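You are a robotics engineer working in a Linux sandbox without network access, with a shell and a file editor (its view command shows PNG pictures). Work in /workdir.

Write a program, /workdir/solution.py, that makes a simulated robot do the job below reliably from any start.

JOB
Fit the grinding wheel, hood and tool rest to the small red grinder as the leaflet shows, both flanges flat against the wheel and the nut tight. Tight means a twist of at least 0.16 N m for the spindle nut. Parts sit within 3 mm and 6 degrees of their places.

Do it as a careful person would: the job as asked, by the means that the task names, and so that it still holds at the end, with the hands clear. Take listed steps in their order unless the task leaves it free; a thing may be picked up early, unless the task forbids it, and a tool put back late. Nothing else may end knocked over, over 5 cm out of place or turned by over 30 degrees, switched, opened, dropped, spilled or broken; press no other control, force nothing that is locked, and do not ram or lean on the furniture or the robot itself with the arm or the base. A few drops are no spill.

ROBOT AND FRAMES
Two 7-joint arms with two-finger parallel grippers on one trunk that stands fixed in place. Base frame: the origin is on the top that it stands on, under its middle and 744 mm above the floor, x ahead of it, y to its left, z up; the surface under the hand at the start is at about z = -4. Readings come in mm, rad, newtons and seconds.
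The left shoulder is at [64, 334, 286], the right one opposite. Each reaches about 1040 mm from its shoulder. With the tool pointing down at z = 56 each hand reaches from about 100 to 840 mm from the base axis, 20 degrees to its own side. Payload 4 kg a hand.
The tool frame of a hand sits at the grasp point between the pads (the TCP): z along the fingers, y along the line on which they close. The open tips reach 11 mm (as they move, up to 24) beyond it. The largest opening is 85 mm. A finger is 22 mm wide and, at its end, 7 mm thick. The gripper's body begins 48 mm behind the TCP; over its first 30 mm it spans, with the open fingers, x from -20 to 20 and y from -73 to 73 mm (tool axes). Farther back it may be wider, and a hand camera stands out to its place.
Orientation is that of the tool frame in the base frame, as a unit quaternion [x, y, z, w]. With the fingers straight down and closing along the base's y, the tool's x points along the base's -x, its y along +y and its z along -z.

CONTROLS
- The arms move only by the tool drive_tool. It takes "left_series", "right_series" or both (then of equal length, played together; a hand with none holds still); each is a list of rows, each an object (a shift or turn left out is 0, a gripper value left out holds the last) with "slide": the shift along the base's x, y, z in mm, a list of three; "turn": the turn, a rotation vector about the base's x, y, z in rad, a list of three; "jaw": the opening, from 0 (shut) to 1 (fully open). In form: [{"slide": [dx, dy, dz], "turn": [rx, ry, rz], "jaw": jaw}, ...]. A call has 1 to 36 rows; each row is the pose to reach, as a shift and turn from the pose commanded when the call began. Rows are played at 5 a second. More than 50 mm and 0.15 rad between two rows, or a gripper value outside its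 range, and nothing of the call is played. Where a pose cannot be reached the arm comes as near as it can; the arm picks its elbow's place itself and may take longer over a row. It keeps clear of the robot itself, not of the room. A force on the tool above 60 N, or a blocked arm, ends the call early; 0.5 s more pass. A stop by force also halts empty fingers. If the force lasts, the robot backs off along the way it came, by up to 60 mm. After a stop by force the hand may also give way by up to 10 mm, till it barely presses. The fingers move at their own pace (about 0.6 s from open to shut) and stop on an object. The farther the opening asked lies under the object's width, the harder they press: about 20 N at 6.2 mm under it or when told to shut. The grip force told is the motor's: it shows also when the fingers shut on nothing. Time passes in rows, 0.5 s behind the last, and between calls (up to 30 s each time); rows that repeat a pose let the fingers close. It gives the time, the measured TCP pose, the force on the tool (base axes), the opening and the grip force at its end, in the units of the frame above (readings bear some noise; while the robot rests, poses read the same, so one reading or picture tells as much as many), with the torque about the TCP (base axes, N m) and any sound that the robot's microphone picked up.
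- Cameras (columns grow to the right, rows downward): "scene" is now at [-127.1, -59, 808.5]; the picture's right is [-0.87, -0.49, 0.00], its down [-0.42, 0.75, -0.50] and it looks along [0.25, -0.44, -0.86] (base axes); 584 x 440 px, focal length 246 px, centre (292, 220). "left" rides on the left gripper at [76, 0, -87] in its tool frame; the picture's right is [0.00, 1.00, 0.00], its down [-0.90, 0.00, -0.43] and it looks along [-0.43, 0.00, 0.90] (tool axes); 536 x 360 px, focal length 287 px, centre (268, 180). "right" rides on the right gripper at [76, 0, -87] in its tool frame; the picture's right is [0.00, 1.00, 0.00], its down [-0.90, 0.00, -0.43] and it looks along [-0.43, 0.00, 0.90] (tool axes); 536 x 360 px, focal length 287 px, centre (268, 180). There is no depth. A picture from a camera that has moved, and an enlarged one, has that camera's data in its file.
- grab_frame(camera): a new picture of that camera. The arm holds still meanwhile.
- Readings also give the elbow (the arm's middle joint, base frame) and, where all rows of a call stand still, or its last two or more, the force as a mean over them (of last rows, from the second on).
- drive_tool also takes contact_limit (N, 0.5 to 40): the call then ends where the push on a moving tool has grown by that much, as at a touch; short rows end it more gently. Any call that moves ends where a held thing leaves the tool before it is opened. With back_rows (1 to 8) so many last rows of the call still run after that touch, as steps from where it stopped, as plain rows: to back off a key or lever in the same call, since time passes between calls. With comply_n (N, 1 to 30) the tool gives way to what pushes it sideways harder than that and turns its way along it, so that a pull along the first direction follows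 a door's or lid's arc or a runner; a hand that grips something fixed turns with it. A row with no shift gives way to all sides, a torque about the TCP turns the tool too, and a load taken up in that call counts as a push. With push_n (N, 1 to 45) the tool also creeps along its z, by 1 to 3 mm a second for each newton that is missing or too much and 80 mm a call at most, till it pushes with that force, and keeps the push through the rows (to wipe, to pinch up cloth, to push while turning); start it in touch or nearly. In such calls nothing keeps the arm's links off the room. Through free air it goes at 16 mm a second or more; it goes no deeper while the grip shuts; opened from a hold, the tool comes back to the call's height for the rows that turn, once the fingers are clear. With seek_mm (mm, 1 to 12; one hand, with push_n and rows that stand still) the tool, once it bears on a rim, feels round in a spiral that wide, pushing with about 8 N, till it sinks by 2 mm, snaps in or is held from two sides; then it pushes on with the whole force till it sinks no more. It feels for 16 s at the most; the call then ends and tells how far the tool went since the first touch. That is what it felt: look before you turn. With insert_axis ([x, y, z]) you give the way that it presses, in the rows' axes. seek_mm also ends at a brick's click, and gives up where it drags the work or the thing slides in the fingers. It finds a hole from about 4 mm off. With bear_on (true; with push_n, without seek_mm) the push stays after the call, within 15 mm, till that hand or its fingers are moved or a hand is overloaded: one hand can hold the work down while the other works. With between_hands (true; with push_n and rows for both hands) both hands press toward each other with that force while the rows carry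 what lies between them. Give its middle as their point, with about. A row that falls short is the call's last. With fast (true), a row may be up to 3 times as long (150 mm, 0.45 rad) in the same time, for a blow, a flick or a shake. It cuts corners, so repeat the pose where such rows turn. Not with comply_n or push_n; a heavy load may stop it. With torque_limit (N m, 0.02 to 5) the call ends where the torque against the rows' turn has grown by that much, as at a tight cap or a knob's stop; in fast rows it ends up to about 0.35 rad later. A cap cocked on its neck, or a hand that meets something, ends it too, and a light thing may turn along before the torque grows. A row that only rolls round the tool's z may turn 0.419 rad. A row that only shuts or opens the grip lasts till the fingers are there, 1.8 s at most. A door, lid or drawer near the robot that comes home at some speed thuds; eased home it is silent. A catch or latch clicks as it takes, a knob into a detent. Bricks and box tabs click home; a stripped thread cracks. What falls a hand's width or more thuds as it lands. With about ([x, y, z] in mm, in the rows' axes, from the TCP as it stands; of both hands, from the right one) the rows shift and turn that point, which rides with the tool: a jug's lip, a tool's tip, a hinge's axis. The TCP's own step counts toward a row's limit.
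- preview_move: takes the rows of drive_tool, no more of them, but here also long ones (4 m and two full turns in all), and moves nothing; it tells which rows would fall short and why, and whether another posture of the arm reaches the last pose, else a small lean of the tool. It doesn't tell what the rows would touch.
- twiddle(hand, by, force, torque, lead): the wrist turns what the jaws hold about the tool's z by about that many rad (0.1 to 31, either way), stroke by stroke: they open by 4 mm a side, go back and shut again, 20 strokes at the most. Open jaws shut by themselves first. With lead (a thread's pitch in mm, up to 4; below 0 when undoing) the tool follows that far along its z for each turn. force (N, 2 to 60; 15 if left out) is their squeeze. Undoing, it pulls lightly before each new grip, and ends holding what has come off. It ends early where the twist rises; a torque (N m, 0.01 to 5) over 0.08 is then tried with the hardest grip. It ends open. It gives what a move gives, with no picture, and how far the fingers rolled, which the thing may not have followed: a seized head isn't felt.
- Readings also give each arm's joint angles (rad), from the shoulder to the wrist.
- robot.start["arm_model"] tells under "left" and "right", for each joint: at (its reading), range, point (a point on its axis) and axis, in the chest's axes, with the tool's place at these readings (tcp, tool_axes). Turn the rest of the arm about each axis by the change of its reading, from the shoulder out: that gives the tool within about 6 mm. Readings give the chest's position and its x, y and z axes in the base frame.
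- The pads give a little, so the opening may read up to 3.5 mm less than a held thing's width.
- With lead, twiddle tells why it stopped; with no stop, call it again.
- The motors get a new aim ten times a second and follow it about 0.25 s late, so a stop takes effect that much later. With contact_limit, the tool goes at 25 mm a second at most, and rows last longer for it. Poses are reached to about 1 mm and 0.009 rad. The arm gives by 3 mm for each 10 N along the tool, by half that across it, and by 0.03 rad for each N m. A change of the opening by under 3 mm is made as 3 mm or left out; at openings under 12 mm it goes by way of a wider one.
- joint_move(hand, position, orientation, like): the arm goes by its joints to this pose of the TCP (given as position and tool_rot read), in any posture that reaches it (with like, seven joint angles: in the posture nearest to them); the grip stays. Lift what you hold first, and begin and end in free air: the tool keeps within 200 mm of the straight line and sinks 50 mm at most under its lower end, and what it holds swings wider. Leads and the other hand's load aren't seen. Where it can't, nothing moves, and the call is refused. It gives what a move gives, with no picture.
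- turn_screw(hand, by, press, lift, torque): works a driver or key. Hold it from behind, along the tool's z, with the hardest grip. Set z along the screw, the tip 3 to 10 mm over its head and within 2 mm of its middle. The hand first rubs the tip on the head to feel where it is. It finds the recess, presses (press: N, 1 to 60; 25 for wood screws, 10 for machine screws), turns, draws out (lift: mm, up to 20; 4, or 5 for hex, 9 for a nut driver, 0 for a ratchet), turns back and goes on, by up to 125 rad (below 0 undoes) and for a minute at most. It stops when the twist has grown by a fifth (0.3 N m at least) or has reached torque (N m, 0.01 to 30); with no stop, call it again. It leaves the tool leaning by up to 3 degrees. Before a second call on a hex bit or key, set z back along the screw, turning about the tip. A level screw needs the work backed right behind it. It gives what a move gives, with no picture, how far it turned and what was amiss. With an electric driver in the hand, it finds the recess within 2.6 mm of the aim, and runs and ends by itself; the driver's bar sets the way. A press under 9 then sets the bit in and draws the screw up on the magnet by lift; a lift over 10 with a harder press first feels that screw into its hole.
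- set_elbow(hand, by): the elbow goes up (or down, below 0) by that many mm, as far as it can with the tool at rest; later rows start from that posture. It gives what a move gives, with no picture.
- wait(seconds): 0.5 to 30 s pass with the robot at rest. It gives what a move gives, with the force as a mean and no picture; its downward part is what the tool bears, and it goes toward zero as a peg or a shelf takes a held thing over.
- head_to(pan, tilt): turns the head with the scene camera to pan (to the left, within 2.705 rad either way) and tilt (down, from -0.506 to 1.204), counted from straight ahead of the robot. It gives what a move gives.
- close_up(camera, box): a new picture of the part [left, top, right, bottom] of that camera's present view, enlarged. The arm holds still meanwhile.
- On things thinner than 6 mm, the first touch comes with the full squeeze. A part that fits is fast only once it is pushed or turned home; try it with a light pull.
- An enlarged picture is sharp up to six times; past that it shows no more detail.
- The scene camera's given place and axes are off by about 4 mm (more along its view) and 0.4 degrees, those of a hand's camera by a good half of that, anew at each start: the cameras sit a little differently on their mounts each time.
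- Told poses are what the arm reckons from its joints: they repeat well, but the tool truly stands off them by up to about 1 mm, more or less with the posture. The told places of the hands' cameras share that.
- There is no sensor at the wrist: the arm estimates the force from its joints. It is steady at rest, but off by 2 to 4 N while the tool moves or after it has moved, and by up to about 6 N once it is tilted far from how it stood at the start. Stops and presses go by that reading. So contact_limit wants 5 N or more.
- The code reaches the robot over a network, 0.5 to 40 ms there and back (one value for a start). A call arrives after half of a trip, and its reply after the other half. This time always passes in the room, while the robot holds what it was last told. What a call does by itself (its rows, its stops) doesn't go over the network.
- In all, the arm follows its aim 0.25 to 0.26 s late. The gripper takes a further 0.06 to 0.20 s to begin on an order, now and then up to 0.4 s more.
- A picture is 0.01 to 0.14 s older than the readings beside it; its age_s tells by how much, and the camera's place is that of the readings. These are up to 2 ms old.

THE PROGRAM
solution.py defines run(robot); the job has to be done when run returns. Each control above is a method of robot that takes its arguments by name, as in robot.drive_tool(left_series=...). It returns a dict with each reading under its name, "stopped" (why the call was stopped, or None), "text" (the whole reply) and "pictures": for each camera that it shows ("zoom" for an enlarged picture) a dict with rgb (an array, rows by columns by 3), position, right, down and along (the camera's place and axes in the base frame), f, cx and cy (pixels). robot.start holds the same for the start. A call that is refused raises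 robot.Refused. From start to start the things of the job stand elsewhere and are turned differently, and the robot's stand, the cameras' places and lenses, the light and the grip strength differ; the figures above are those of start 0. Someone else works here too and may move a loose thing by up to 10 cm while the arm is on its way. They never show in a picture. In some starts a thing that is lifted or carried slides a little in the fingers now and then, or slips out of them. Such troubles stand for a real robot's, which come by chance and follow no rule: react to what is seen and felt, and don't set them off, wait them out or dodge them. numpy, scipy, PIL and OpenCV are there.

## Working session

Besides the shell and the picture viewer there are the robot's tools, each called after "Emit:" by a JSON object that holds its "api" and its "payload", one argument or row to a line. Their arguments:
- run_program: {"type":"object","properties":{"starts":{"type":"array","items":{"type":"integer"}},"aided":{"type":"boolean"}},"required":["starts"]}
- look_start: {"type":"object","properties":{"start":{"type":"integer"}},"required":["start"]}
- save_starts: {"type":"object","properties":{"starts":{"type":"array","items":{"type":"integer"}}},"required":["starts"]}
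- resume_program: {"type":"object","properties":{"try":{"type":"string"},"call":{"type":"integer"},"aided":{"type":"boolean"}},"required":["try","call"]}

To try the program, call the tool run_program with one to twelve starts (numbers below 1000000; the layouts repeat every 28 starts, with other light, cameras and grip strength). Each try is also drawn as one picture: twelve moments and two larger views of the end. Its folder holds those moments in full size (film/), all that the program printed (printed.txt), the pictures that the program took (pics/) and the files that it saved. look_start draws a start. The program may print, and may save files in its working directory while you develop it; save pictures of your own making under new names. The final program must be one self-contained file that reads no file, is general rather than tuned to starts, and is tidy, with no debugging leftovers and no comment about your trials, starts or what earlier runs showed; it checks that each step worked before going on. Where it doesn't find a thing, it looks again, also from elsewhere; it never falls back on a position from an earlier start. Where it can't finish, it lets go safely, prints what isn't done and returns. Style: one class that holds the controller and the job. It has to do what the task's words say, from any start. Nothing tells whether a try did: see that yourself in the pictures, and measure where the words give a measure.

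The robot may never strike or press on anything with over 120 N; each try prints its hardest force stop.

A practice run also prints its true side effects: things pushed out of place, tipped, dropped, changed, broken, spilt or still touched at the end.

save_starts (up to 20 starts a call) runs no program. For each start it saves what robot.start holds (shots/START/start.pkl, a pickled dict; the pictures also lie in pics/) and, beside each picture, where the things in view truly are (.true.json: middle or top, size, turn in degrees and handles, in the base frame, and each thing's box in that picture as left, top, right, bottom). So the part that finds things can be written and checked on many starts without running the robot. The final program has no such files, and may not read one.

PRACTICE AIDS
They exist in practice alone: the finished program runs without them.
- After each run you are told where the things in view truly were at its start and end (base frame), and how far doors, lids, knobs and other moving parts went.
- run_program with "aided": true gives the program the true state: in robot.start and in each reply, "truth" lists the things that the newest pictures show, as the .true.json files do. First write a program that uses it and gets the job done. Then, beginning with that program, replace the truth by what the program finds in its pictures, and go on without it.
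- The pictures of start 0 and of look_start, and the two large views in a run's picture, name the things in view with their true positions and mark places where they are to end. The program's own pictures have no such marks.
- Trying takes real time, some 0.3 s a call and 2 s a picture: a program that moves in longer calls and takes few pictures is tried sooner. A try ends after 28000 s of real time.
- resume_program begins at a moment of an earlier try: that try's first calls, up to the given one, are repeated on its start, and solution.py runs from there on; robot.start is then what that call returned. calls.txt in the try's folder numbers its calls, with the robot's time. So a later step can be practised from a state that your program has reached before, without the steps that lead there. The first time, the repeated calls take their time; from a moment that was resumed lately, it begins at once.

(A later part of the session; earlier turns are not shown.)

View /workdir/tmp/m.png

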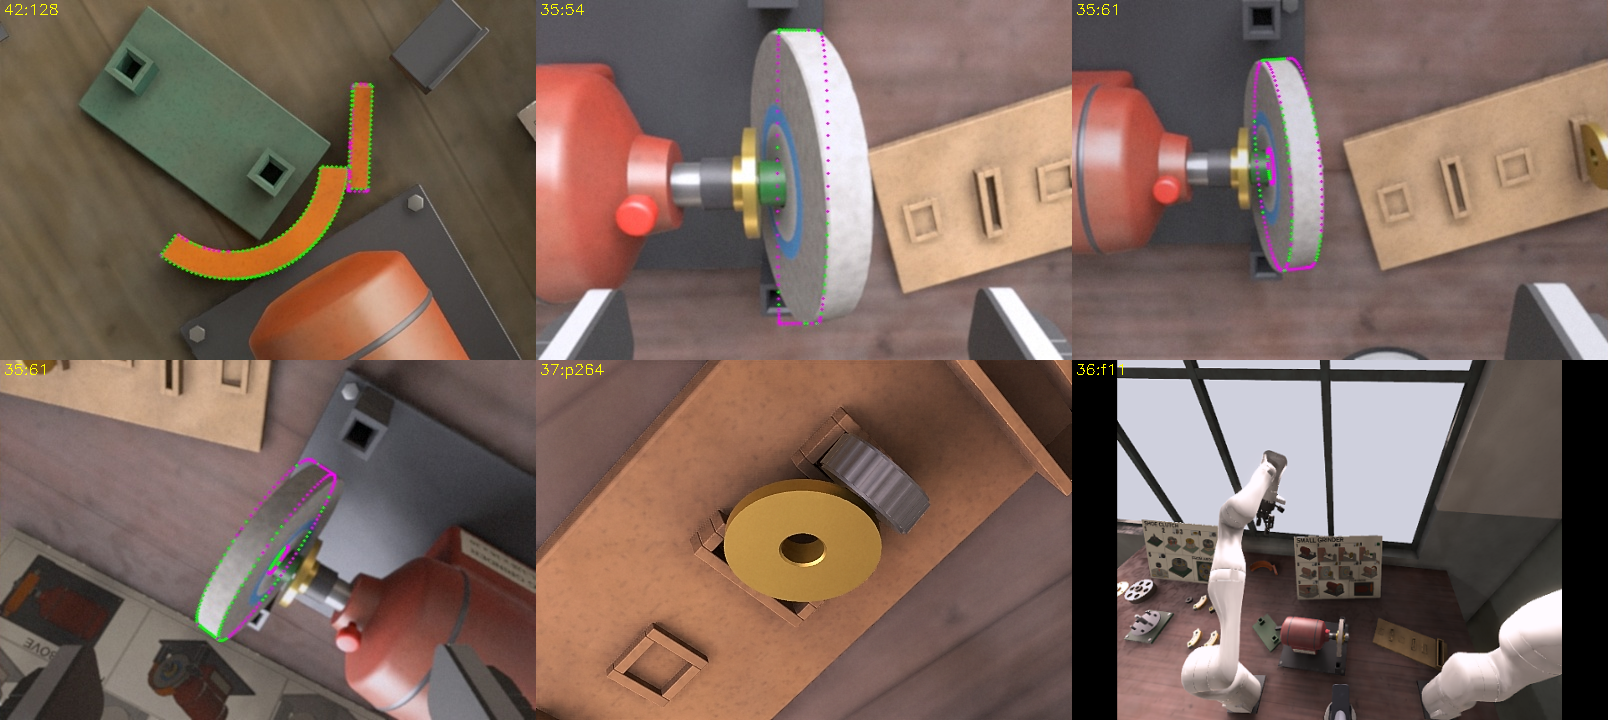

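```bash
cd /workdir && cp -r src old/src_ctx6 && wc -l src/* && cat src/g_job.py
```

```text
   87 src/a_geom.py
  116 src/b_shape.py
  115 src/c_kit.py
  278 src/d_vision.py
  107 src/e_arm.py
  106 src/f_grasp.py
  831 src/g_job.py
 1640 total
# ---------------------------------------------------------------- the job

COARSE, FINE = (5, 3, 2, 1.2, 0.7, 0.4), (2, 1.3, 0.8, 0.5, 0.3, 0.15)
IMPOSSIBLE, REGRASP, GENTLE, TIGHT = 9, 3, 14, 0.16
Held = collections.namedtuple("Held", "name pose width")


class Trouble(Exception):
    """A step did not work."""


class Lost(Trouble):
    """A thing is nowhere to be found."""


class Fitter:
    """Drives the robot, keeps track of where things are, and does the job."""

    def __init__(self, robot):
        self.robot, self.state = robot, robot.start
        self.hand, self.parked, self.held = HANDS[0], set(), None
        self.aim = {hand: self.tool(hand) for hand in HANDS}
        self.shoulder = {hand: np.array([*robot.start["arm_model"][hand]["point"][0][:2], 0])
                         + robot.start["chest position"] for hand in HANDS}
        self.home = {hand: polar(self.shoulder[hand], self.aim[hand], 0)[0] for hand in HANDS}
        self.lens = {hand: inverse(self.aim[hand]) @ view_of(robot.start["pictures"][hand])["camera"]
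                     for hand in HANDS}
        self.mount = {camera: np.eye(4) for camera in (*HANDS, "scene")}
        self.size, self.bench, self.racked = 1.0, -4.0, list(STACK)
        self.things = {"bench": (BENCH, shift(z=self.bench)), "trunk": (TRUNK, np.eye(4))}
        self.open_room, self.bare, self.blocked = np.zeros(len(COMPASS)), [], []
        for hand in HANDS:
            self.things[hand] = (COLUMN, shift(*self.shoulder[hand][:2]) @ turn(-np.pi / 2 * Y))
            self.note_open([self.shoulder[hand], self.aim[hand][:3, 3], -200 * X])

    # ------------------------------------------------------------ moving

    def call(self, control, **arguments):
        try:
            reply = getattr(self.robot, control)(**arguments)
        except self.robot.Refused as refusal:
            raise Trouble(f"{control} was refused: {refusal}") from refusal
        if "right_position" in reply:
            self.state = reply
        return reply

    def tool(self, hand=None):
        hand = hand or self.hand
        return pose_of(self.state[hand + "_position"], Rotation.from_quat(self.state[hand + "_tool_rot"]).as_matrix())

    def reading(self, name):
        return np.array(self.state[f"{self.hand}_{name}"])

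    def lag(self):
        """The shift and turn by which the tool stands off its aim."""
        return difference(self.aim[self.hand], self.tool())

    def play(self, poses, opening=None, **feeling):
        """Drives the working hand through the poses. Only a move that feels its way may end early."""
        jaw = {} if opening is None else {"jaw": float(min(opening / FULL_OPENING, 1))}
        for first in range(0, len(poses), 36):
            steps = [difference(self.aim[self.hand], pose) for pose in poses[first:first + 36]]
            rows = [{"slide": slide.tolist(), "turn": spin.tolist(), **jaw} for slide, spin in steps]
            stopped = self.call("drive_tool", **{self.hand + "_series": rows}, **feeling)["stopped"]
            self.aim[self.hand] = self.tool() if stopped else nudged(self.aim[self.hand], *steps[-1])
            if self.held and abs(self.reading("gripper_width") - self.held.width) > 1.5:
                self.held = self.held._replace(width=self.reading("gripper_width"))
                raise Trouble(f"the {self.held.name} has slipped")
            if stopped and not feeling:
                raise Trouble(stopped)
            if stopped:
                return

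    def move(self, goal, step=40, **options):
        """Drives the working hand to the goal in a straight line, by so many mm a row."""
        start = self.aim[self.hand]
        slide, spin = difference(start, goal)
        count = int(max(np.linalg.norm(slide), 290 * np.linalg.norm(spin)) / step) + 1
        self.play([nudged(start, slide * k / count, spin * k / count) for k in range(1, count + 1)], **options)

    def slide(self, way, **options):
        self.move(nudged(self.aim[self.hand], way), **options)

    def jaw(self, opening):
        self.play([self.aim[self.hand]], opening)

    def by_joints(self, goal, joints):
        stopped = self.call("joint_move", hand=self.hand, position=goal[:3, 3].tolist(),
                            orientation=Rotation.from_matrix(goal[:3, :3]).as_quat().tolist(),
                            like=(joints * JOINT_SIGNS[self.hand]).tolist())["stopped"]
        self.aim[self.hand] = self.tool() if stopped else goal
        if stopped:
            raise Trouble(stopped)

    def posture(self, course):
        """Joint angles for the first pose of a course, with the upper arm not rolled over."""
        joints = strain(self.shoulder[self.hand], np.array([course]))[1][0]
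        if abs(joints[2]) > np.pi / 2:
            joints[:3] = wrap(joints[0] + np.pi), -joints[1], wrap(joints[2] + np.pi)
        return joints

    def travel(self, course, opening=None):
        """Takes the working hand up, round its shoulder and down to the first pose of a course."""
        shoulder, goal, joints = self.shoulder[self.hand], course[0], self.posture(course)
        last_joint = self.reading("joint angles")[6] * JOINT_SIGNS[self.hand][6]
        ends = [(self.aim[self.hand], last_joint), (goal, joints[6])]

        def arc(level, hump, sag, count):
            start, end = (polar(shoulder, shift(z=max(level - pose[2, 3], 0)) @ pose, last) for pose, last in ends)
            values, bow = np.linspace(start, end, count), np.sin(np.linspace(0, np.pi, count))
            values[:, 1] *= 1 - sag * bow
            values[:, 2] += hump * bow
            return [from_polar(shoulder, row) for row in values]

        shapes = np.array(list(itertools.product(np.geomspace(55, 480, 14), (0, 130), (0, 0.25, -0.3))))
        arcs = np.array([arc(*shape, 14) for shape in shapes])
        crowding = self.crowding(arcs, hand_balls(self.held.width if self.held else FULL_OPENING) + (0, 0, 0, 6, 15))
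        if self.held:
            load = carry(self.held.pose, PARTS[self.held.name].model["edge"][::5, :3])
            crowding += self.crowding(shift(z=-12) @ arcs, np.column_stack([load, np.full((len(load), 2), 6)]))
        stretch = strain(shoulder, arcs.reshape(-1, 1, 4, 4))[0].reshape(len(arcs), -1)
        unavoidable = min(crowding[0, [0, -1]].max(), 1)
        shape = shapes[np.argmin(crowding.max(1).clip(unavoidable) + crowding.mean(1) + 0.3 * stretch.mean(1)
                                 + np.abs(shapes) @ (0.002, 0.002, 0.2))]
        step = GENTLE if self.held else 40
        strides = np.linalg.norm([difference(*pair) for pair in itertools.pairwise(arc(*shape, 21))], axis=2)
        poses = arc(*shape, int(20 * (strides * (1, 300)).max() / step) + 2)
        self.move(poses[0], step)
        self.play(poses[1:], opening)
        self.arrive(self.posture([poses[-1], *course]))
        self.move(goal, step)
        self.arrive(joints)

    def arrive(self, joints):
        """Finishes by the joints a move that fell short, unless something is in the way."""
        (slide, spin), force = self.lag(), self.reading("contact_force")
        if np.linalg.norm(force) > 22:
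            self.blocked.append(self.aim[self.hand])
            self.move(nudged(self.tool(), 30 * unit(force)), GENTLE)
            raise Trouble("something is in the hand's way")
        if np.linalg.norm(slide) > 2.2 or np.linalg.norm(spin) > 0.03:
            self.by_joints(self.aim[self.hand], joints)

    def park(self):
        """Folds the working arm up over its column, on the side where it began."""
        base = shift(*self.shoulder[self.hand]) @ turn(self.home[self.hand] * Z)
        if self.parked or self.aim[self.hand][2, 3] < 300:
            self.travel([base @ shift(360, 0, 120) @ DOWN])
        self.by_joints(base @ shift(z=UPPER_ARM) @ turn(0.3 * Y) @ shift(z=FOREARM) @ turn(1.8 * Y)
                       @ shift(z=HAND) @ ABOUT_FACE, np.array([self.home[self.hand], 0, 0, 0.3, 0, 1.8, 0]))
        self.parked.add(self.hand)

    def use(self, hand):
        """Makes this hand the working one, with the other out of the way."""
        if hand != self.hand and self.hand not in self.parked:
            self.park()
        self.hand = hand
        if hand in self.parked:
            ready = shift(*self.shoulder[hand]) @ turn(self.home[hand] * Z) @ shift(360, 0, 120) @ DOWN
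            try:
                self.by_joints(ready, self.posture([ready]))
            except Trouble:
                self.move(ready)
            self.parked.remove(hand)

    # ------------------------------------------------------------ keeping clear

    def note_open(self, points):
        """Widens the part of the room that is known to be free of walls."""
        self.open_room = np.maximum(self.open_room, (points @ COMPASS.T).max(0) + 110)

    def room(self, points, enough=np.inf, skip=()):
        """How far points are from the nearest thing."""
        return functools.reduce(np.minimum, (gaps(*thing, points, enough)
                                             for name, thing in self.things.items() if name not in skip))

    def crowding(self, tools, balls, skip=()):
        """A cost for each tool pose, by how near the balls that it carries come to anything."""
        points = balls[:, :3] @ np.swapaxes(tools[..., :3, :3], -1, -2) + tools[..., None, :3, 3]
        radii, wanted = balls[:, 3:].T
        large = radii > 0.4 * radii.max()
        beyond = (points[..., large, :] @ COMPASS.T - self.open_room).max(-1) + radii[large]
        return (squeeze(self.room(points, radii + wanted, skip) - radii, wanted).max(-1)
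                + (beyond.max(-1).clip(0) / 25) ** 2)

    def effort(self, courses, widths, skip=()):
        """The cost of each course for each hand, with the fingers at these openings."""
        courses = np.array(courses)
        balls = np.unique(np.vstack([hand_balls(width) for width in widths]), axis=0)
        crowding = self.crowding(courses, balls, skip).max(1)
        for pose in self.blocked:
            crowding += 3 * np.exp(-(((courses - pose) / (0.4, 0.4, 0.4, 40)) ** 2).sum((2, 3))).max(1)
        return np.array([strain(self.shoulder[hand], courses)[0] + crowding for hand in HANDS])

    def choose(self, costs):
        """Takes up the hand with the cheapest option, and returns that option's number."""
        costs = costs + [[0.4 * (hand in self.parked)] for hand in HANDS]
        side, option = np.unravel_index(costs.argmin(), costs.shape)
        if costs[side, option] > IMPOSSIBLE:
            raise Trouble("neither hand gets there")
        self.use(HANDS[side])
        return option

    # ------------------------------------------------------------ looking

    def picture(self, camera=None, box=None):
        camera = camera or self.hand
        screens = [thing for name, thing in self.things.items() if name not in ("bench", "trunk")]
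        if camera in HANDS:
            screens += [self.things["trunk"], (fingers(self.state[camera + "_gripper_width"]), self.tool(camera))]
        if box is None:
            picture = self.call("grab_frame", camera=camera)["pictures"][camera]
        else:
            picture = self.call("close_up", camera=camera, box=box)["pictures"]["zoom"]
        return dict(view_of(picture, self.mount[camera], screens), source=camera)

    def blank_view(self):
        """The working hand's camera as it stands now, for choosing a close-up without a new picture."""
        return dict(view_of(self.robot.start["pictures"][self.hand]), source=self.hand,
                    camera=self.tool() @ self.lens[self.hand] @ self.mount[self.hand])

    def enlarge(self, view, points, margin):
        """A close-up, from where the view was taken, of these points and margin mm round them."""
        frame = np.array(view["rgb"].shape[1::-1])
        pixels = project(view, points)
        margin *= view["f"] / np.linalg.norm(np.mean(points, 0) - view["camera"][:3, 3])
        low, high = (pixels.min(0) - margin).clip(0, frame), (pixels.max(0) + margin).clip(0, frame)
        extent = frame * np.clip(((high - low) / frame).max(), 0.2, 1)
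        corner = ((low + high - extent) / 2).clip(0, frame - extent)
        return self.picture(view["source"], [int(edge) for edge in (*corner, *(corner + extent))])

    def calibrate(self):
        """Finds how the working hand's camera sits on its mount, from where it sees the fingers."""
        shots = []
        for opening, box in ((30, [148, 160, 388, 320]), (FULL_OPENING, None)):
            self.jaw(opening)
            view = dict(self.picture(box=box), screens=())
            shots.append((view, fingers(float(self.reading("gripper_width"))), self.tool()))

        def mount(values):
            return shift(*values[:3]) @ shift(z=110) @ turn(values[3:]) @ shift(z=-110)

        def attempt(guess):
            values, counts = fit(lambda trial: [(dict(view, camera=view["camera"] @ guess @ mount(trial)), *rest)
                                                for view, *rest in shots], (3, 3, 4, 0.002, 0.002, 0.004), (3, *FINE))
            return share(counts), guess @ mount(values)

        guesses = [shift(z=along) for along in (-4, 4)]
        self.mount[self.hand] = self.mount[self.hand] @ best_of(map(attempt, guesses))[1]

    def look_at(self, points, distance, earlier=(), lowest=0):
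        """Brings a hand camera to where it sees the points, away from the earlier views if it can."""
        target = np.mean(points, 0)
        ways = [(0, 0)] + list(itertools.product((0.3, 0.6), np.arange(8) * np.pi / 4))
        cameras = np.array([shift(*target) @ turn(bearing * Z) @ turn(tilt * Y) @ shift(z=distance)
                            @ turn(spin * Z) @ DOWN @ turn(-0.08 * X)
                            for tilt, bearing in ways for spin in np.arange(12) * np.pi / 6])
        eyes, tools = cameras[:, :3, 3], cameras @ inverse(self.lens[self.hand])
        unseen = np.repeat([np.any([hidden(model, carry(inverse(pose), points), carry(inverse(pose), eye))
                                    for model, pose in self.things.values()], 0).mean() for eye in eyes[::12]], 12)
        costs = self.effort(tools[:, None], [FULL_OPENING]) + 3 * unseen + 3 * (1 - unit(eyes - target)[:, 2])
        costs += 1 + tools[:, 2, 2] + ((lowest - tools[:, 2, 3]).clip(0) / 15) ** 2
        costs += [0.1 * np.linalg.norm(tools[:, :3, 0] - self.aim[hand][:3, 0], axis=1) for hand in HANDS]
        for view in earlier:
            costs += 2 * np.exp(8 * (unit(eyes - target) @ unit(view["camera"][:3, 3] - target) - 1))
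        self.travel([tools[self.choose(costs)]], FULL_OPENING)
        view = self.picture()
        self.bare.append(bare_places(view, self.bench))
        return view

    def views_of(self, places, distance):
        """Yields views of the bench at these places, as far as a hand gets there."""
< truncated lines 282-541 >
...       zoom = self.enlarge(self.blank_view(), carry(pose, model["edge"][:, :3]), 14)
        confirmed, pose = best_of(refine([zoom], [(model, ALONE)], pose, spread, blurs, axes)
                                  for blurs in ((3, *FINE), FINE[2:]))
        if confirmed < 0.4:
            raise Trouble(f"the {name} is not where it should be")
        self.things[name] = (model, pose)
        return pose

    def take(self, name, plan):
        """Goes to a part, looks at it on the way down, grips it and lifts it clear."""
        self.use(plan.hand)
        pose, grasp = plan.start, plan.grasp
        self.travel(pose @ grasp.tool @ APPROACH, FULL_OPENING)
        spread = (3, 3, 0, 0, 0, 0.04, 0.004) if name in self.racked else (2, 2, 0.2, 0.005, 0.005, 0.04, 0)
        for _ in range(2):
            pose = self.sight(name, pose, spread)
            self.move(rigid(pose) @ grasp.tool @ APPROACH[1], opening=grasp.width + PLAY)
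        goal = rigid(pose) @ grasp.tool
        self.move(goal, contact_limit=8)
        if np.linalg.norm(difference(self.tool(), goal)[0]) > 2.5:
            self.blocked.append(goal)
            raise Trouble(f"the fingers do not get round the {name}")
        self.jaw(0)
        width = self.reading("gripper_width")
        if abs(width - grasp.width) > min(4, 0.7 * grasp.width):
            raise Trouble(f"the fingers missed the {name}")
        held = inverse(self.tool()) @ pose
        self.held = Held(name, shift(y=inverse(grasp.tool)[1, 3] - held[1, 3]) @ held, width)
        self.forget(name)
        if self.on_spindle(pose) and name in STACK:
            self.slide(difference(pose, self.stages(name)[0] @ self.way_in(name)[0])[0], step=4)
        else:
            self.slide(32 * (unit(pose[:3, 2]) if name == "hood" and upright(pose) else Z), step=8)

    def forget(self, name):
        """Strikes a part off the map, and returns its last pose."""
        self.racked = [part for part in self.racked if part != name]
        return self.things.pop(name)[1]

    def set_down(self, goal):
        """Brings the held part to a pose on the bench."""
        tool = goal @ inverse(rigid(self.held.pose))
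        self.travel([shift(z=30) @ tool, tool])
        self.move(shift(z=-1.5) @ tool, step=2, contact_limit=7)

    def let_go(self):
        """Opens the fingers a little and draws the hand back along them."""
        if self.held:
            self.things[self.held.name] = (PARTS[self.held.name].model, self.tool() @ self.held.pose)
            self.held = None
        self.move(self.tool())
        self.jaw(self.reading("gripper_width") + PLAY)
        self.move(self.aim[self.hand] @ APPROACH[1], step=10)

    def free_hand(self):
        """Leaves what the hand still holds where it cannot fall, and draws the hand back."""
        for _ in range(3):
            try:
                if self.held and self.reading("gripper_width") > 1 and not (
                        self.held.name in STACK and self.on_spindle(self.tool() @ self.held.pose)):
                    name, pose, width = self.held
                    goals = self.resting_poses(name, self.tool()[:3, 3])
                    costs = self.ease(name, goals, [Grasp(inverse(rigid(pose)), float(width), 0)], after=APPROACH)
                    self.set_down(goals[costs[HANDS.index(self.hand)].argmin()])
                return self.let_go()
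            except Trouble as trouble:
                print(trouble)

    # ------------------------------------------------------------ fitting a part

    def measure_held(self):
        """Measures, in the same pictures, how the part has slid or swung in the fingers and where the grinder is."""
        name, tool = self.held.name, self.tool()
        model, guess = PARTS[name].model, tool @ self.held.pose
        wide = self.picture()
        views = [wide, self.enlarge(wide, carry(guess, model["edge"][:, :3]), 20)]
        pads = tool @ shift(z=tip_reach(self.held.width) - 7) @ turn(np.arctan2(-tool[2, 0], -tool[2, 2]) * Y)
        members = [(model, inverse(pads) @ guess)]

        def slipped(slip, swing, give):
            spread = (0.04 + abs(swing), 0.3, 0.03 + 2 * give, 0.007, 0.0005 + 0.05 * give, 0.003, 0.005)
            confirmed, moved = refine(views[1:], members, pads @ shift(z=slip) @ turn(swing * Y), spread, FINE, pads[:3, :3])
            placed = rigid(moved) @ members[0][1]
            return confirmed + resemblance(views[1], model, placed) - give * (0.15 + 0.003 * slip + 0.1 * abs(swing)), placed

        swings = [0] if name in STACK else (0, -0.12, 0.12)
        best = best_of([slipped(0, 0, 0)] + [slipped(slip, swing, 1) for slip in range(0, 28, 4) for swing in swings])
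        if best[0] < 1.2:
            best = best_of([best] + [slipped(slip, swing, 1) for slip in (0, 6, 12) for swing in np.linspace(-1.5, 1.5, 16)])
        confirmed, pose = best
        if confirmed < 0.6:
            raise Trouble(f"the {name} does not show in the fingers")
        self.held = self.held._replace(pose=inverse(tool) @ pose)
        if np.linalg.norm(difference(guess, pose)[1]) > 0.3:
            raise Trouble(f"the {name} has swung round in the fingers")
        for view in views:
            view["screens"].append((model, pose))
        self.remeasure_grinder(views)

    def remeasure_grinder(self, views):
        confirmed, pose = refine(views, [(GRINDER, ALONE)], self.things["grinder"][1],
                                 (0.5, 0.5, 0, 0, 0, 0.001, 0), FINE)
        if confirmed > 0.3:
            self.things["grinder"] = (GRINDER, pose)

    def push_home(self, home, way, margin, guided=np.inf):
        """Pushes the held part on, and lets the hand feel round where it catches within the guided stretch.
        Tells whether it got within margin of home."""
        def short():
            return difference(home, self.tool())[0] @ way

        for _ in range(5):
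            self.slide((margin - 3 - short()) * way, step=2, contact_limit=9)
            self.move(nudged(self.tool(), -5 * way), step=2)
            if short() > margin and self.lag()[0] @ way > 2.2:
                if short() > guided:
                    break
                self.play([self.tool()] * 5, push_n=10, seek_mm=5, insert_axis=(-way).tolist())
            if short() < margin:
                return short() > -8
        return False

    def ease_on_wheel(self, home, way):
        """The wheel would tip in the fingers under a push, so it is tried lightly on the bush, place by place."""
        meeting = PARTS["wheel"].width * self.size
        for across, up, _ in (0 * Z, *circle(0, 1.6)[1::3], *circle(0, 3)[::2]):
            end = nudged(home, across * np.cross(way, Z) + up * Z)
            self.move(nudged(end, (meeting + 3) * way), step=3)
            self.move(nudged(end, (meeting - 6) * way), step=2)
            if self.lag()[0] @ way < 2.4:
                self.move(nudged(self.tool(), difference(self.tool(), home)[0] @ way * way - way), step=2)
                return True
        return False

    def start_thread(self, way):
        """Turns the nut onto the thread, and tells by a light pull whether it has taken."""
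        self.slide(-3.5 * way, step=2)
        self.play([self.round_spindle(-0.12 * k) @ self.aim[self.hand] for k in range(1, 6)])
        self.move(nudged(self.tool(), 5 * way), step=2)
        return self.lag()[0] @ way < -2.5

    def insert(self, name, goal):
        """Brings the held part to its seat."""
        rolled = inverse(self.way_in(name)[0]) @ goal
        self.travel(self.stages(name) @ goal @ inverse(rigid(self.held.pose)))
        for aside in (0, 0, 0) if name in STACK else (0, *circle(0, 3.5)[1::3], *circle(0, 7)[::2]):
            self.measure_held()
            seat, way, gate = self.way_in(name)
            home = nudged(seat, aside) @ rolled @ inverse(rigid(self.held.pose))
            self.move(nudged(home, (gate + 4) * way), GENTLE)
            if name == "wheel":
                done = self.ease_on_wheel(home, way)
            elif name == "nut":
                done = self.push_home(home, way, gate - 4.5) and self.start_thread(way)
            else:
                done = self.push_home(home, way, 3, np.inf if name in STACK else gate / 2)
            if done:
                return
            self.slide((gate + 10 - difference(home, self.tool())[0] @ way) * way, step=4)
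        self.blocked.append(home)
        raise Trouble(f"the {name} does not go to its seat")

    def off_seat(self, name):
        """How far, in mm and rad, a part that is in view stands from its seat."""
        seat, way, _ = self.way_in(name)
        if name in STACK:
            guess = nudged(seat, difference(seat, self.things[name][1])[0] @ way * way)
            spread = (1, 0.2, 0.1, 0, 0.01, 0.01, 0)
        else:
            guess, spread = seat, (0.3, 0.5, 0.5, 0.01, 0.002, 0.01, 0) if name == "hood" else (1, 1, 0, 0, 0, 0.02, 0)
        middle = shift(*self.size * PARTS[name].model["middle"])
        pose = rigid(self.sight(name, guess, spread, seat[:3, :3]))
        return np.linalg.norm(difference(seat @ middle, pose @ middle), axis=1)

    # ------------------------------------------------------------ tightening the nut

    def twist(self):
        """The torque on the tool about the spindle, in N m."""
        spindle = self.at_grinder()
        lever = (self.tool()[:3, 3] - spindle[:3, 3]) / 1000
        return spindle[:3, 0] @ (self.reading("torque") + np.cross(lever, self.reading("contact_force")))

    def reach_nut(self):
        """Puts the open fingers round the nut, and returns the poses of a stroke that turns it."""
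        seat, width = self.way_in("nut")[0], PARTS["nut"].width * self.size
        options = [(shift(x=out) @ turn(lean * Y) @ side @ DOWN @ shift(z=over - tip_reach(width)),
                    np.linspace(middle + sweep / 2, middle - sweep / 2, int(sweep / 0.14) + 2),
                    out / 10 + 2 * lean ** 2 + 0.5 * (side is ABOUT_FACE) - sweep + middle ** 2 - over / 20)
                   for out, over in ((4, 8), (8, 8)) for lean in (0, 0.2, 0.4) for side in (ALONE, ABOUT_FACE)
                   for sweep in (1.2, 0.8, 0.5) for middle in (0, -0.3, 0.3, -0.6, 0.6)]
        courses = [[*(seat @ turn(rolls[0] * X) @ tool @ APPROACH[1:]),
                    *(seat @ turn(roll * X) @ tool for roll in (rolls.mean(), rolls[-1]))] for tool, rolls, _ in options]
        choice = self.choose(self.effort(courses, (width, width + PLAY), ["nut"]) + [cost for *_, cost in options])
        tool, rolls, _ = options[choice]
        self.travel(courses[choice], FULL_OPENING)
        self.remeasure_grinder([self.picture()])
        stroke = [self.way_in("nut")[0] @ turn(roll * X) @ tool for roll in rolls]
        self.move(stroke[0], GENTLE, opening=width + PLAY)
        return stroke

    def turn_nut(self, stroke, push):
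        """Grips, turns, opens and goes back. Returns the twist that the grip bore at the stroke's end."""
        self.jaw(0)
        self.play([nudged(pose, -push * self.way_in("nut")[1]) for pose in stroke[1:]])
        loaded = self.twist()
        self.jaw(PARTS["nut"].width * self.size + PLAY)
        twist = loaded - self.twist()
        self.play(stroke[-2::-1])
        return twist

    def tighten(self):
        """Turns the nut down till it is seen to go no farther, and the twist is over what is asked."""
        stroke = self.reach_nut()
        gap, stalled = self.off_seat("nut")[0], []
        while len(stalled) < 5:
            rows, twists = 0, []
            while rows < 22:
                part = stroke[:4 + len(twists)] if gap < 3 and (stalled or max(twists, default=0) > 0.25) else stroke
                twists.append(self.turn_nut(part, 1 if gap < 6 else 3))
                rows += len(part) - 1
            before = self.things["nut"][1]
            gap = self.off_seat("nut")[0]
            advance = difference(self.things["nut"][1], before)[0] @ self.way_in("nut")[1]
            stalled = [] if advance > 0.35 else [*stalled, twists]
            if len(stalled) > 1 and gap < 3 and np.percentile(np.hstack(stalled), 67) > 1.25 * TIGHT:
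                break
        else:
            if gap > 3:
                raise Trouble("the nut does not run down the thread")
            print("the nut turns no farther in the hardest grip, but its twist reads low")
        self.move(self.aim[self.hand] @ APPROACH[1], step=10)

    # ------------------------------------------------------------ the whole job

    def recover(self, name):
        """Empties the hand and looks for a part afresh, outward from where it last was."""
        self.free_hand()
        if self.held:
            raise Trouble(f"the {name} cannot be put down")
        if name in self.racked:
            with contextlib.suppress(Lost):
                self.find("rack", [self.things["rack"][1][:3, 3]])
        last = self.forget(name)
        middle = carry(last, PARTS[name].model["middle"])
        try:
            self.locate(name, [middle, middle, *circle(middle, 170)[::4], *circle(middle, 360)[::2], middle], [last])
        finally:
            self.things.setdefault(name, (PARTS[name].model, last))

    def advance(self, name):
        """Takes a part one step toward its seat. Tells whether it is fitted then."""
        if name != "nut" or not self.on_spindle(self.things[name][1]):
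            plan = self.plan(name)
            self.take(name, plan)
            if not plan.final:
                self.set_down(plan.goal)
                self.let_go()
                return False
            self.insert(name, plan.goal)
            self.let_go()
        if name == "nut":
            self.tighten()
        self.jaw(FULL_OPENING)
        distance, angle = self.off_seat(name)
        if distance > (11 if name in STACK[:-2] else 4.5) or angle > 0.105:
            raise Trouble(f"the {name} is off its seat")
        self.note(name, self.way_in(name)[0] @ sized(self.size))  # the next ring pushes this one right home
        return True

    def fit_part(self, name):
        amiss = False
        for _ in range(9):
            try:
                if amiss:
                    self.recover(name)
                amiss = False
                if self.advance(name):
                    return
            except Lost:
                raise
            except Trouble as trouble:
                print(trouble)
                amiss = True
        raise Trouble(f"the {name} cannot be fitted")

    def work(self):
        left = list(PARTS)
        try:
            self.survey()
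            while left:
                self.fit_part(left[0])
                left.pop(0)
            self.look_at(carry(self.things["grinder"][1], WORKPLACE), 300)
        except Trouble as trouble:
            print(f"{trouble}; not fitted: {', '.join(left) or 'nothing'}")
            self.free_hand()


def run(robot):
    Fitter(robot).work()
```

```bash
cd /workdir && sed -n 278,545p src/g_job.py
```

```text
            except Trouble:
                continue
            yield views[-1], centre

    def members(self, name):
        if name == "rack":
            return [(RACK, ALONE)] + [(PARTS[part].model, in_rack(part)) for part in self.racked]
        return [({"grinder": GRINDER, "leaflet": LEAFLET}.get(name) or PARTS[name].model, ALONE)]

    def spot(self, name, view, centre, radius):
        """Searches a view for a thing that stands upright, and checks the likely places in close-ups.
        Returns the poses that hold, each after its score, the best first."""
        lifts, degrees, slack = {
            "grinder": ([shift(z=SPINDLE_HEIGHT) @ shift(x=75)], range(0, 360, 5), 6),
            "leaflet": ([sized(0.94), ALONE, sized(1.06)], range(-150, -29, 4), 8),
            "rack": ([ALONE], range(0, 360, 4), 5)}[name]
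        stances = [shift(z=self.bench) @ turn(np.radians(angle) * Z) @ sized(self.size) @ lift
                   for angle in degrees for lift in lifts]
        members, spread = self.members(name), (5, 5, 3 * (name == "leaflet"), 0, 0, 0.1, 0.03 * (name != "rack"))
        guesses, found = search(view, members, stances, self.bench, slack, centre, radius), []
        for score, pose in guesses:
            if score > max(0.25, 0.7 * guesses[0][0]):
                pose = refine([view], members, pose, spread, (1.5 * slack, slack, *COARSE[1:4]))[1]
                zoom = self.enlarge(view, carry(pose, members[0][0]["edge"][:, :3]), 20)
                confirmed, pose = refine([zoom], members, pose, spread, COARSE[1:])
                if confirmed > 0.4 + 0.15 * (name == "leaflet"):
                    found.append((confirmed + 0.5 * score, pose))
        return ranked(found)

    def note(self, name, pose):
        """Records where a thing is, and with it the things that go with it."""
        model = self.members(name)[0][0]
        self.things[name] = (model, pose)
        self.note_open(carry(pose, model["edge"][:, :3]))
        if name == "rack":
            self.things.update({part: (PARTS[part].model, pose @ in_rack(part)) for part in self.racked})
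        if name == "hood" and upright(pose) and pose[2, 3] < self.bench + 80:
            socket = carry(pose, (0, SOCKET_Y, -45))
            self.things["holder"] = (HOLDER, shift(*socket[:2], self.bench) @ turn(heading(pose) * Z)
                                     @ sized(self.size) @ shift(x=50))
        if name == "grinder":
            self.size = np.linalg.norm(pose[:3, 0])
            self.bench = pose[2, 3] - SPINDLE_HEIGHT * self.size
            self.things["bench"] = (BENCH, shift(z=self.bench))

    def find(self, name, places):
        """Looks for the grinder or the rack round each of the places in turn."""
        for view, centre in self.views_of(places, 440):
            for _, pose in self.spot(name, view, centre, 330):
                return self.note(name, pose)
        raise Lost(f"the {name} is not to be found")

    def close_look(self, name, view, rough):
        """Fits a part in a close-up; it lies near the first of the rough poses, but any way round.
        Returns the best pose's resemblance, the close-up and the likely poses."""
        model, members = PARTS[name].model, self.members(name)
        middle, span = carry(rough[0], model["middle"]), np.linalg.norm(model["half"])
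        zoom = dict(self.enlarge(view, [middle], 1.1 * span + 15), screens=())
        poses = []
        for tumbled in (False, True):
            stances = [shift(z=middle[2]) @ turn(angle * Z) @ attitude @ sized(self.size) @ shift(*-model["middle"])
                       for attitude in attitudes(name, tumbled) for angle in np.arange(16) * np.pi / 8]
            found = search(zoom, members, stances, middle[2], span / 12, middle, 0.4 * span + 8, keep=8)
            poses += [refine([zoom], members, guess, (5, 5, 10, 0.2 * tumbled, 0.2 * tumbled, 0.2, 0),
                             np.geomspace(span / 12, 0.25, 7))[1] for guess in rough[:3] + [pose for _, pose in found]]
        poses = [pose for _, pose in distinct(((evidence(support(zoom, model, pose)), pose) for pose in poses), 6)]
        return resemblance(zoom, model, poses[0]), zoom, poses

    def second_look(self, name, zoom, poses):
        """Checks the poses from a close-up from another side. Returns the best one's resemblance, and it."""
        model = PARTS[name].model
        view = self.look_at(carry(poses[0], model["edge"][::7, :3]), 200 + np.linalg.norm(model["half"]), [zoom])
        _, other, more = self.close_look(name, view, poses)
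        both, eyes = [zoom, other], np.array([zoom["camera"][:3, 3], other["camera"][:3, 3]])
        rays = np.array([carry(pose, model["middle"]) for pose in (poses[0], more[0])]) - eyes
        crossing = eyes[0] + rays[0] * np.linalg.lstsq(rays.T, eyes[1] - eyes[0], rcond=None)[0][0]
        moved = [nudged(pose, crossing - carry(pose, model["middle"])) for pose in poses + more]
        best = best_of(triangulate(both, model, pose) for pose in poses[:2] + more[:2] + moved)
        if name == "tool rest" and upright(best[2]):  # it cannot stand with a slight lean
            best = triangulate(both, model, shift(*best[2][:3, 3]) @ turn(heading(best[2]) * Z) @ sized(self.size), 1e-7)
        return best[1:]

    def locate(self, name, places, likely=()):
        """Looks for a part round each of the places in turn, and measures it from two sides."""
        model, members = PARTS[name].model, self.members(name)
        span = np.linalg.norm(model["half"])
        distance, tried = min(12 * span + 30, 440), np.zeros((0, 3))
        stances = [shift(z=self.bench + 5) @ turn(angle * Z) @ sized(self.size) @ standing(model, attitude)
                   for attitude in attitudes(name) for angle in np.arange(0, 2 * np.pi, 2 / np.sqrt(span))]
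        for view, centre in self.views_of(places, distance):
            found = search(view, members, stances, self.bench, 0.43 * np.sqrt(span), centre, 0.75 * distance, 60)
            guesses, looks = [*likely, *(pose for score, pose in found if score > 0.65 * found[0][0])], []
            while guesses and len(looks) < 6:
                middles = np.array([carry(pose, model["middle"]) for pose in guesses])
                near = np.linalg.norm(middles - middles[0], axis=1) < 0.6 * span
                if (np.linalg.norm(tried - middles[0], axis=1) < 0.6 * span).sum() < 3:
                    looks.append(self.close_look(name, view, list(itertools.compress(guesses, near))))
                    tried = np.vstack([tried, middles[0]])
                guesses = list(itertools.compress(guesses, ~near))
            for confirmed, zoom, poses in ranked(looks)[:3]:
                with contextlib.suppress(Trouble):
                    if confirmed > 0.55:
                        confirmed, pose = self.second_look(name, zoom, poses)
                        if confirmed > 0.63:
                            return self.note(name, pose)
        raise Lost(f"the {name} is not to be found")

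    def find_leaflets(self):
        """Looks round with the head for the leaflets, which stand in the arms' way."""
        pan, found = self.state["head pan, tilt"][0], []
        for swing in (0.7, 0):
            self.call("head_to", pan=0.7 * pan + swing, tilt=0.75)
            view = self.picture("scene")
            found += self.spot("leaflet", view, on_level(view, view["centre"], 150), 520)
        for number, (_, pose) in enumerate(distinct(found, 3, 300, np.inf)):
            self.things[f"leaflet {number}"] = (dict(LEAFLET), pose)
            self.note_open(carry(pose, [(-130, 0, 0), (130, 0, 0)]))

    def measure_grinder(self):
        """Measures the grinder's place and the kit's size from three sides, and its height by touch."""
        views = []
        for _ in range(3):
            pose = self.things["grinder"][1]
            views.append(self.look_at(carry(pose, WORKPLACE), 250, views[::2]))
            views.append(self.enlarge(views[-1], carry(pose, [(-30, 0, 0), (SPINDLE_END, 0, 0)]), 30))
            confirmed, pose = refine(views, [(GRINDER, ALONE)], pose, (3, 3, 2, 0, 0, 0.03, 0.02), (3, *FINE))
            self.note("grinder", pose)
        if confirmed < 0.35:
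            raise Trouble("the grinder does not look as it should")
        pose = nudged(pose, self.feel_spindle() * Z)
        self.note("grinder", refine(views, [(GRINDER, ALONE)], pose, (3, 3, 0, 0, 0, 0.03, 0.02), FINE)[1])

    def feel_spindle(self):
        """Touches the spindle with shut fingers, and tells how much higher it is than it seemed."""
        top = self.at_grinder(40, 0, SPINDLE_RADIUS)
        tools = [top @ turn(angle * Z) @ DOWN @ shift(z=-tip_reach(0)) for angle in np.arange(8) * np.pi / 4]
        courses = [tool @ APPROACH[1:] for tool in tools]
        above, touching = course = courses[self.choose(self.effort(shift(z=5) @ courses, [0]))]
        self.travel(course, 0)
        self.move(nudged(touching, 7 * Z))
        self.slide(-18 * Z, step=2, contact_limit=6)
        rise = self.tool()[2, 3] - touching[2, 3]
        self.move(above)
        if abs(rise) > 6:
            raise Trouble("the spindle is not where it seemed to be")
        return rise

    def at_grinder(self, x=0.0, y=0.0, z=0.0):
        """The pose of a place on the grinder that is given at the kit's nominal size."""
        return rigid(self.things["grinder"][1] @ shift(x, y, z))

    def round_grinder(self, side):
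        """Places to look at, first those on this side along the spindle."""
        return [self.at_grinder(side * x - 40, y)[:3, 3]
                for x, y in ((310, 20), (310, 20), (-310, 20), (560, 0), (0, 200), (0, -200), (-560, 0), (310, 20))]

    def survey(self):
        """Folds the arms out of the way and finds the things of the job."""
        head = view_of(self.robot.start["pictures"]["scene"])
        gaze = on_level(head, head["centre"], self.bench)
        for self.hand in HANDS:
            self.calibrate()
            self.parked.clear()
            self.park()
        self.parked.update(HANDS)
        self.find_leaflets()
        self.find("grinder", [gaze, gaze] + [(300, y) for y in (0, -400, 400, -650, 650)])
        self.measure_grinder()
        self.locate("hood", self.round_grinder(-1))
        self.locate("tool rest", [self.things["hood"][1][:3, 3], *self.round_grinder(-1)])
        self.find("rack", self.round_grinder(1))

    # ------------------------------------------------------------ planning

    def way_in(self, name):
        """A part's seat, the direction from which it comes, and how far out it meets its spindle or socket."""
        part = PARTS[name]
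        seat = self.at_grinder(*part.seat)
        if name not in STACK:
            return seat, Z, PEG_DEPTH * self.size
        return seat, seat[:3, 0], (SPINDLE_END - part.faces[0] - part.seat[0]) * self.size

    def round_spindle(self, angle):
        return self.at_grinder() @ turn(angle * X) @ inverse(self.at_grinder())

    def on_spindle(self, pose):
        x, y, z = carry(inverse(self.things["grinder"][1]), pose[:3, 3])
        return x < SPINDLE_END + 1 and np.hypot(y, z) < 8

    def stages(self, name):
        """How a part is moved off its seat where its way in begins, and where it ends."""
        _, way, gate = self.way_in(name)
        start = shift(*(gate + (14 if name in STACK else 25)) * way)
        if name != "nut":
            return np.array([start, ALONE])
        end = shift(*(THREAD_START - PARTS[name].seat[0]) * self.size * way)
        return np.array([start, end, self.round_spindle(-0.6) @ end])

    def ease(self, name, poses, ways, before=ALONE[None], after=ALONE[None]):
        """The cost of a course of the tool, by hand, by pose of the part and by grasp."""
        courses = before @ poses[:, None, None] @ np.array([way.tool for way in ways])[:, None] @ after
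        slant, widths = 1 + courses[..., 2, 2], np.array([way.width for way in ways])
        costs = np.full((len(HANDS), len(poses), len(ways)), np.inf)
        for width in set(widths):
            some = (slant.max(-1) < 0.75) & (widths == width)
            if some.any():
                costs[:, some] = self.effort(courses[some], (width, width + PLAY), [name])
        return np.where(costs < IMPOSSIBLE, costs + 3 * slant.mean(-1), np.inf)

    def resting_poses(self, name, near):
        """Poses in which a part can be left on bare places of the bench."""
        model, bare = PARTS[name].model, np.vstack(self.bare)
        places = bare[:, :3] * (1, 1, 0) + self.bench * Z
        free = np.minimum(bare[:, 3], self.room(places + 10 * Z, skip=("bench", name)))
        costs = (squeeze(free - 0.7 * model["half"].max(), 80) + np.linalg.norm(places - near, axis=1) / 600
                 + np.linalg.norm(places - self.at_grinder()[:3, 3], axis=1) / 600)
        if not len(places):
            raise Trouble("the bench has no bare place")
        poses = []
        for _ in range(5):
            place = places[costs.argmin()]
            costs = costs + 2 * (np.linalg.norm(places - place, axis=1) < 100)
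            poses += [shift(*place) @ turn(angle * Z) @ rigid(sized(self.size) @ standing(model, attitude))
                      for attitude in attitudes(name)[:{"hood": 3, "tool rest": 5}.get(name, 1)]
                      for angle in np.arange(8) * np.pi / 4]
        return np.array(poses)

    def plan(self, name):
        """The easiest way to take a part to its seat, or else to a pose from which it can get there."""
        ways, starts = grasps(name, self.size), likenesses(name, self.things[name][1])
        goals = np.array([self.way_in(name)[0] @ turn(roll * X) for roll in (ROLLS if name in STACK else [0])])
        own = np.add.outer([0.4 * (hand in self.parked) for hand in HANDS], [way.cost for way in ways])[:, None]
        take = self.ease(name, starts, ways, after=APPROACH) + own
        put = self.ease(name, goals, ways, before=self.stages(name))
        costs = take.min(1, keepdims=True) + put
        final = np.isfinite(costs).any()
        if not final:
            goals = self.resting_poses(name, starts[0, :3, 3])
            between = np.hstack([self.ease(name, some, ways, after=APPROACH[::2]) for some in np.split(goals, 10)])
            onward = put.min(1, keepdims=True)
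            for _ in range(3):
                remaining = (between + own + onward).min((0, 2))[:, None] + REGRASP
                onward = np.minimum(onward, (between + remaining).min(1, keepdims=True))
            costs = take.min(1, keepdims=True) + between + remaining
        side, goal, way = np.unravel_index(costs.argmin(), costs.shape)
        if np.isinf(costs.min()):
            raise Trouble(f"neither hand can take the {name} to its place")
        return Plan(HANDS[side], ways[way], starts[take[side, :, way].argmin()], goals[goal], final)

    # ------------------------------------------------------------ taking and leaving a part

    def sight(self, name, pose, spread, axes=np.eye(3)):
        """Looks closely at a part that should be near this pose, and returns its pose."""
        model, pose = PARTS[name].model, rigid(pose) @ sized(self.size)
        zoom = self.enlarge(self.blank_view(), carry(pose, model["edge"][:, :3]), 14)
        confirmed, pose = best_of(refine([zoom], [(model, ALONE)], pose, spread, blurs, axes)
                                  for blurs in ((3, *FINE), FINE[2:]))
        if confirmed < 0.4:
            raise Trouble(f"the {name} is not where it should be")
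        self.things[name] = (model, pose)
        return pose

    def take(self, name, plan):
        """Goes to a part, looks at it on the way down, grips it and lifts it clear."""
        self.use(plan.hand)
        pose, grasp = plan.start, plan.grasp
        self.travel(pose @ grasp.tool @ APPROACH, FULL_OPENING)
        spread = (3, 3, 0, 0, 0, 0.04, 0.004) if name in self.racked else (2, 2, 0.2, 0.005, 0.005, 0.04, 0)
```

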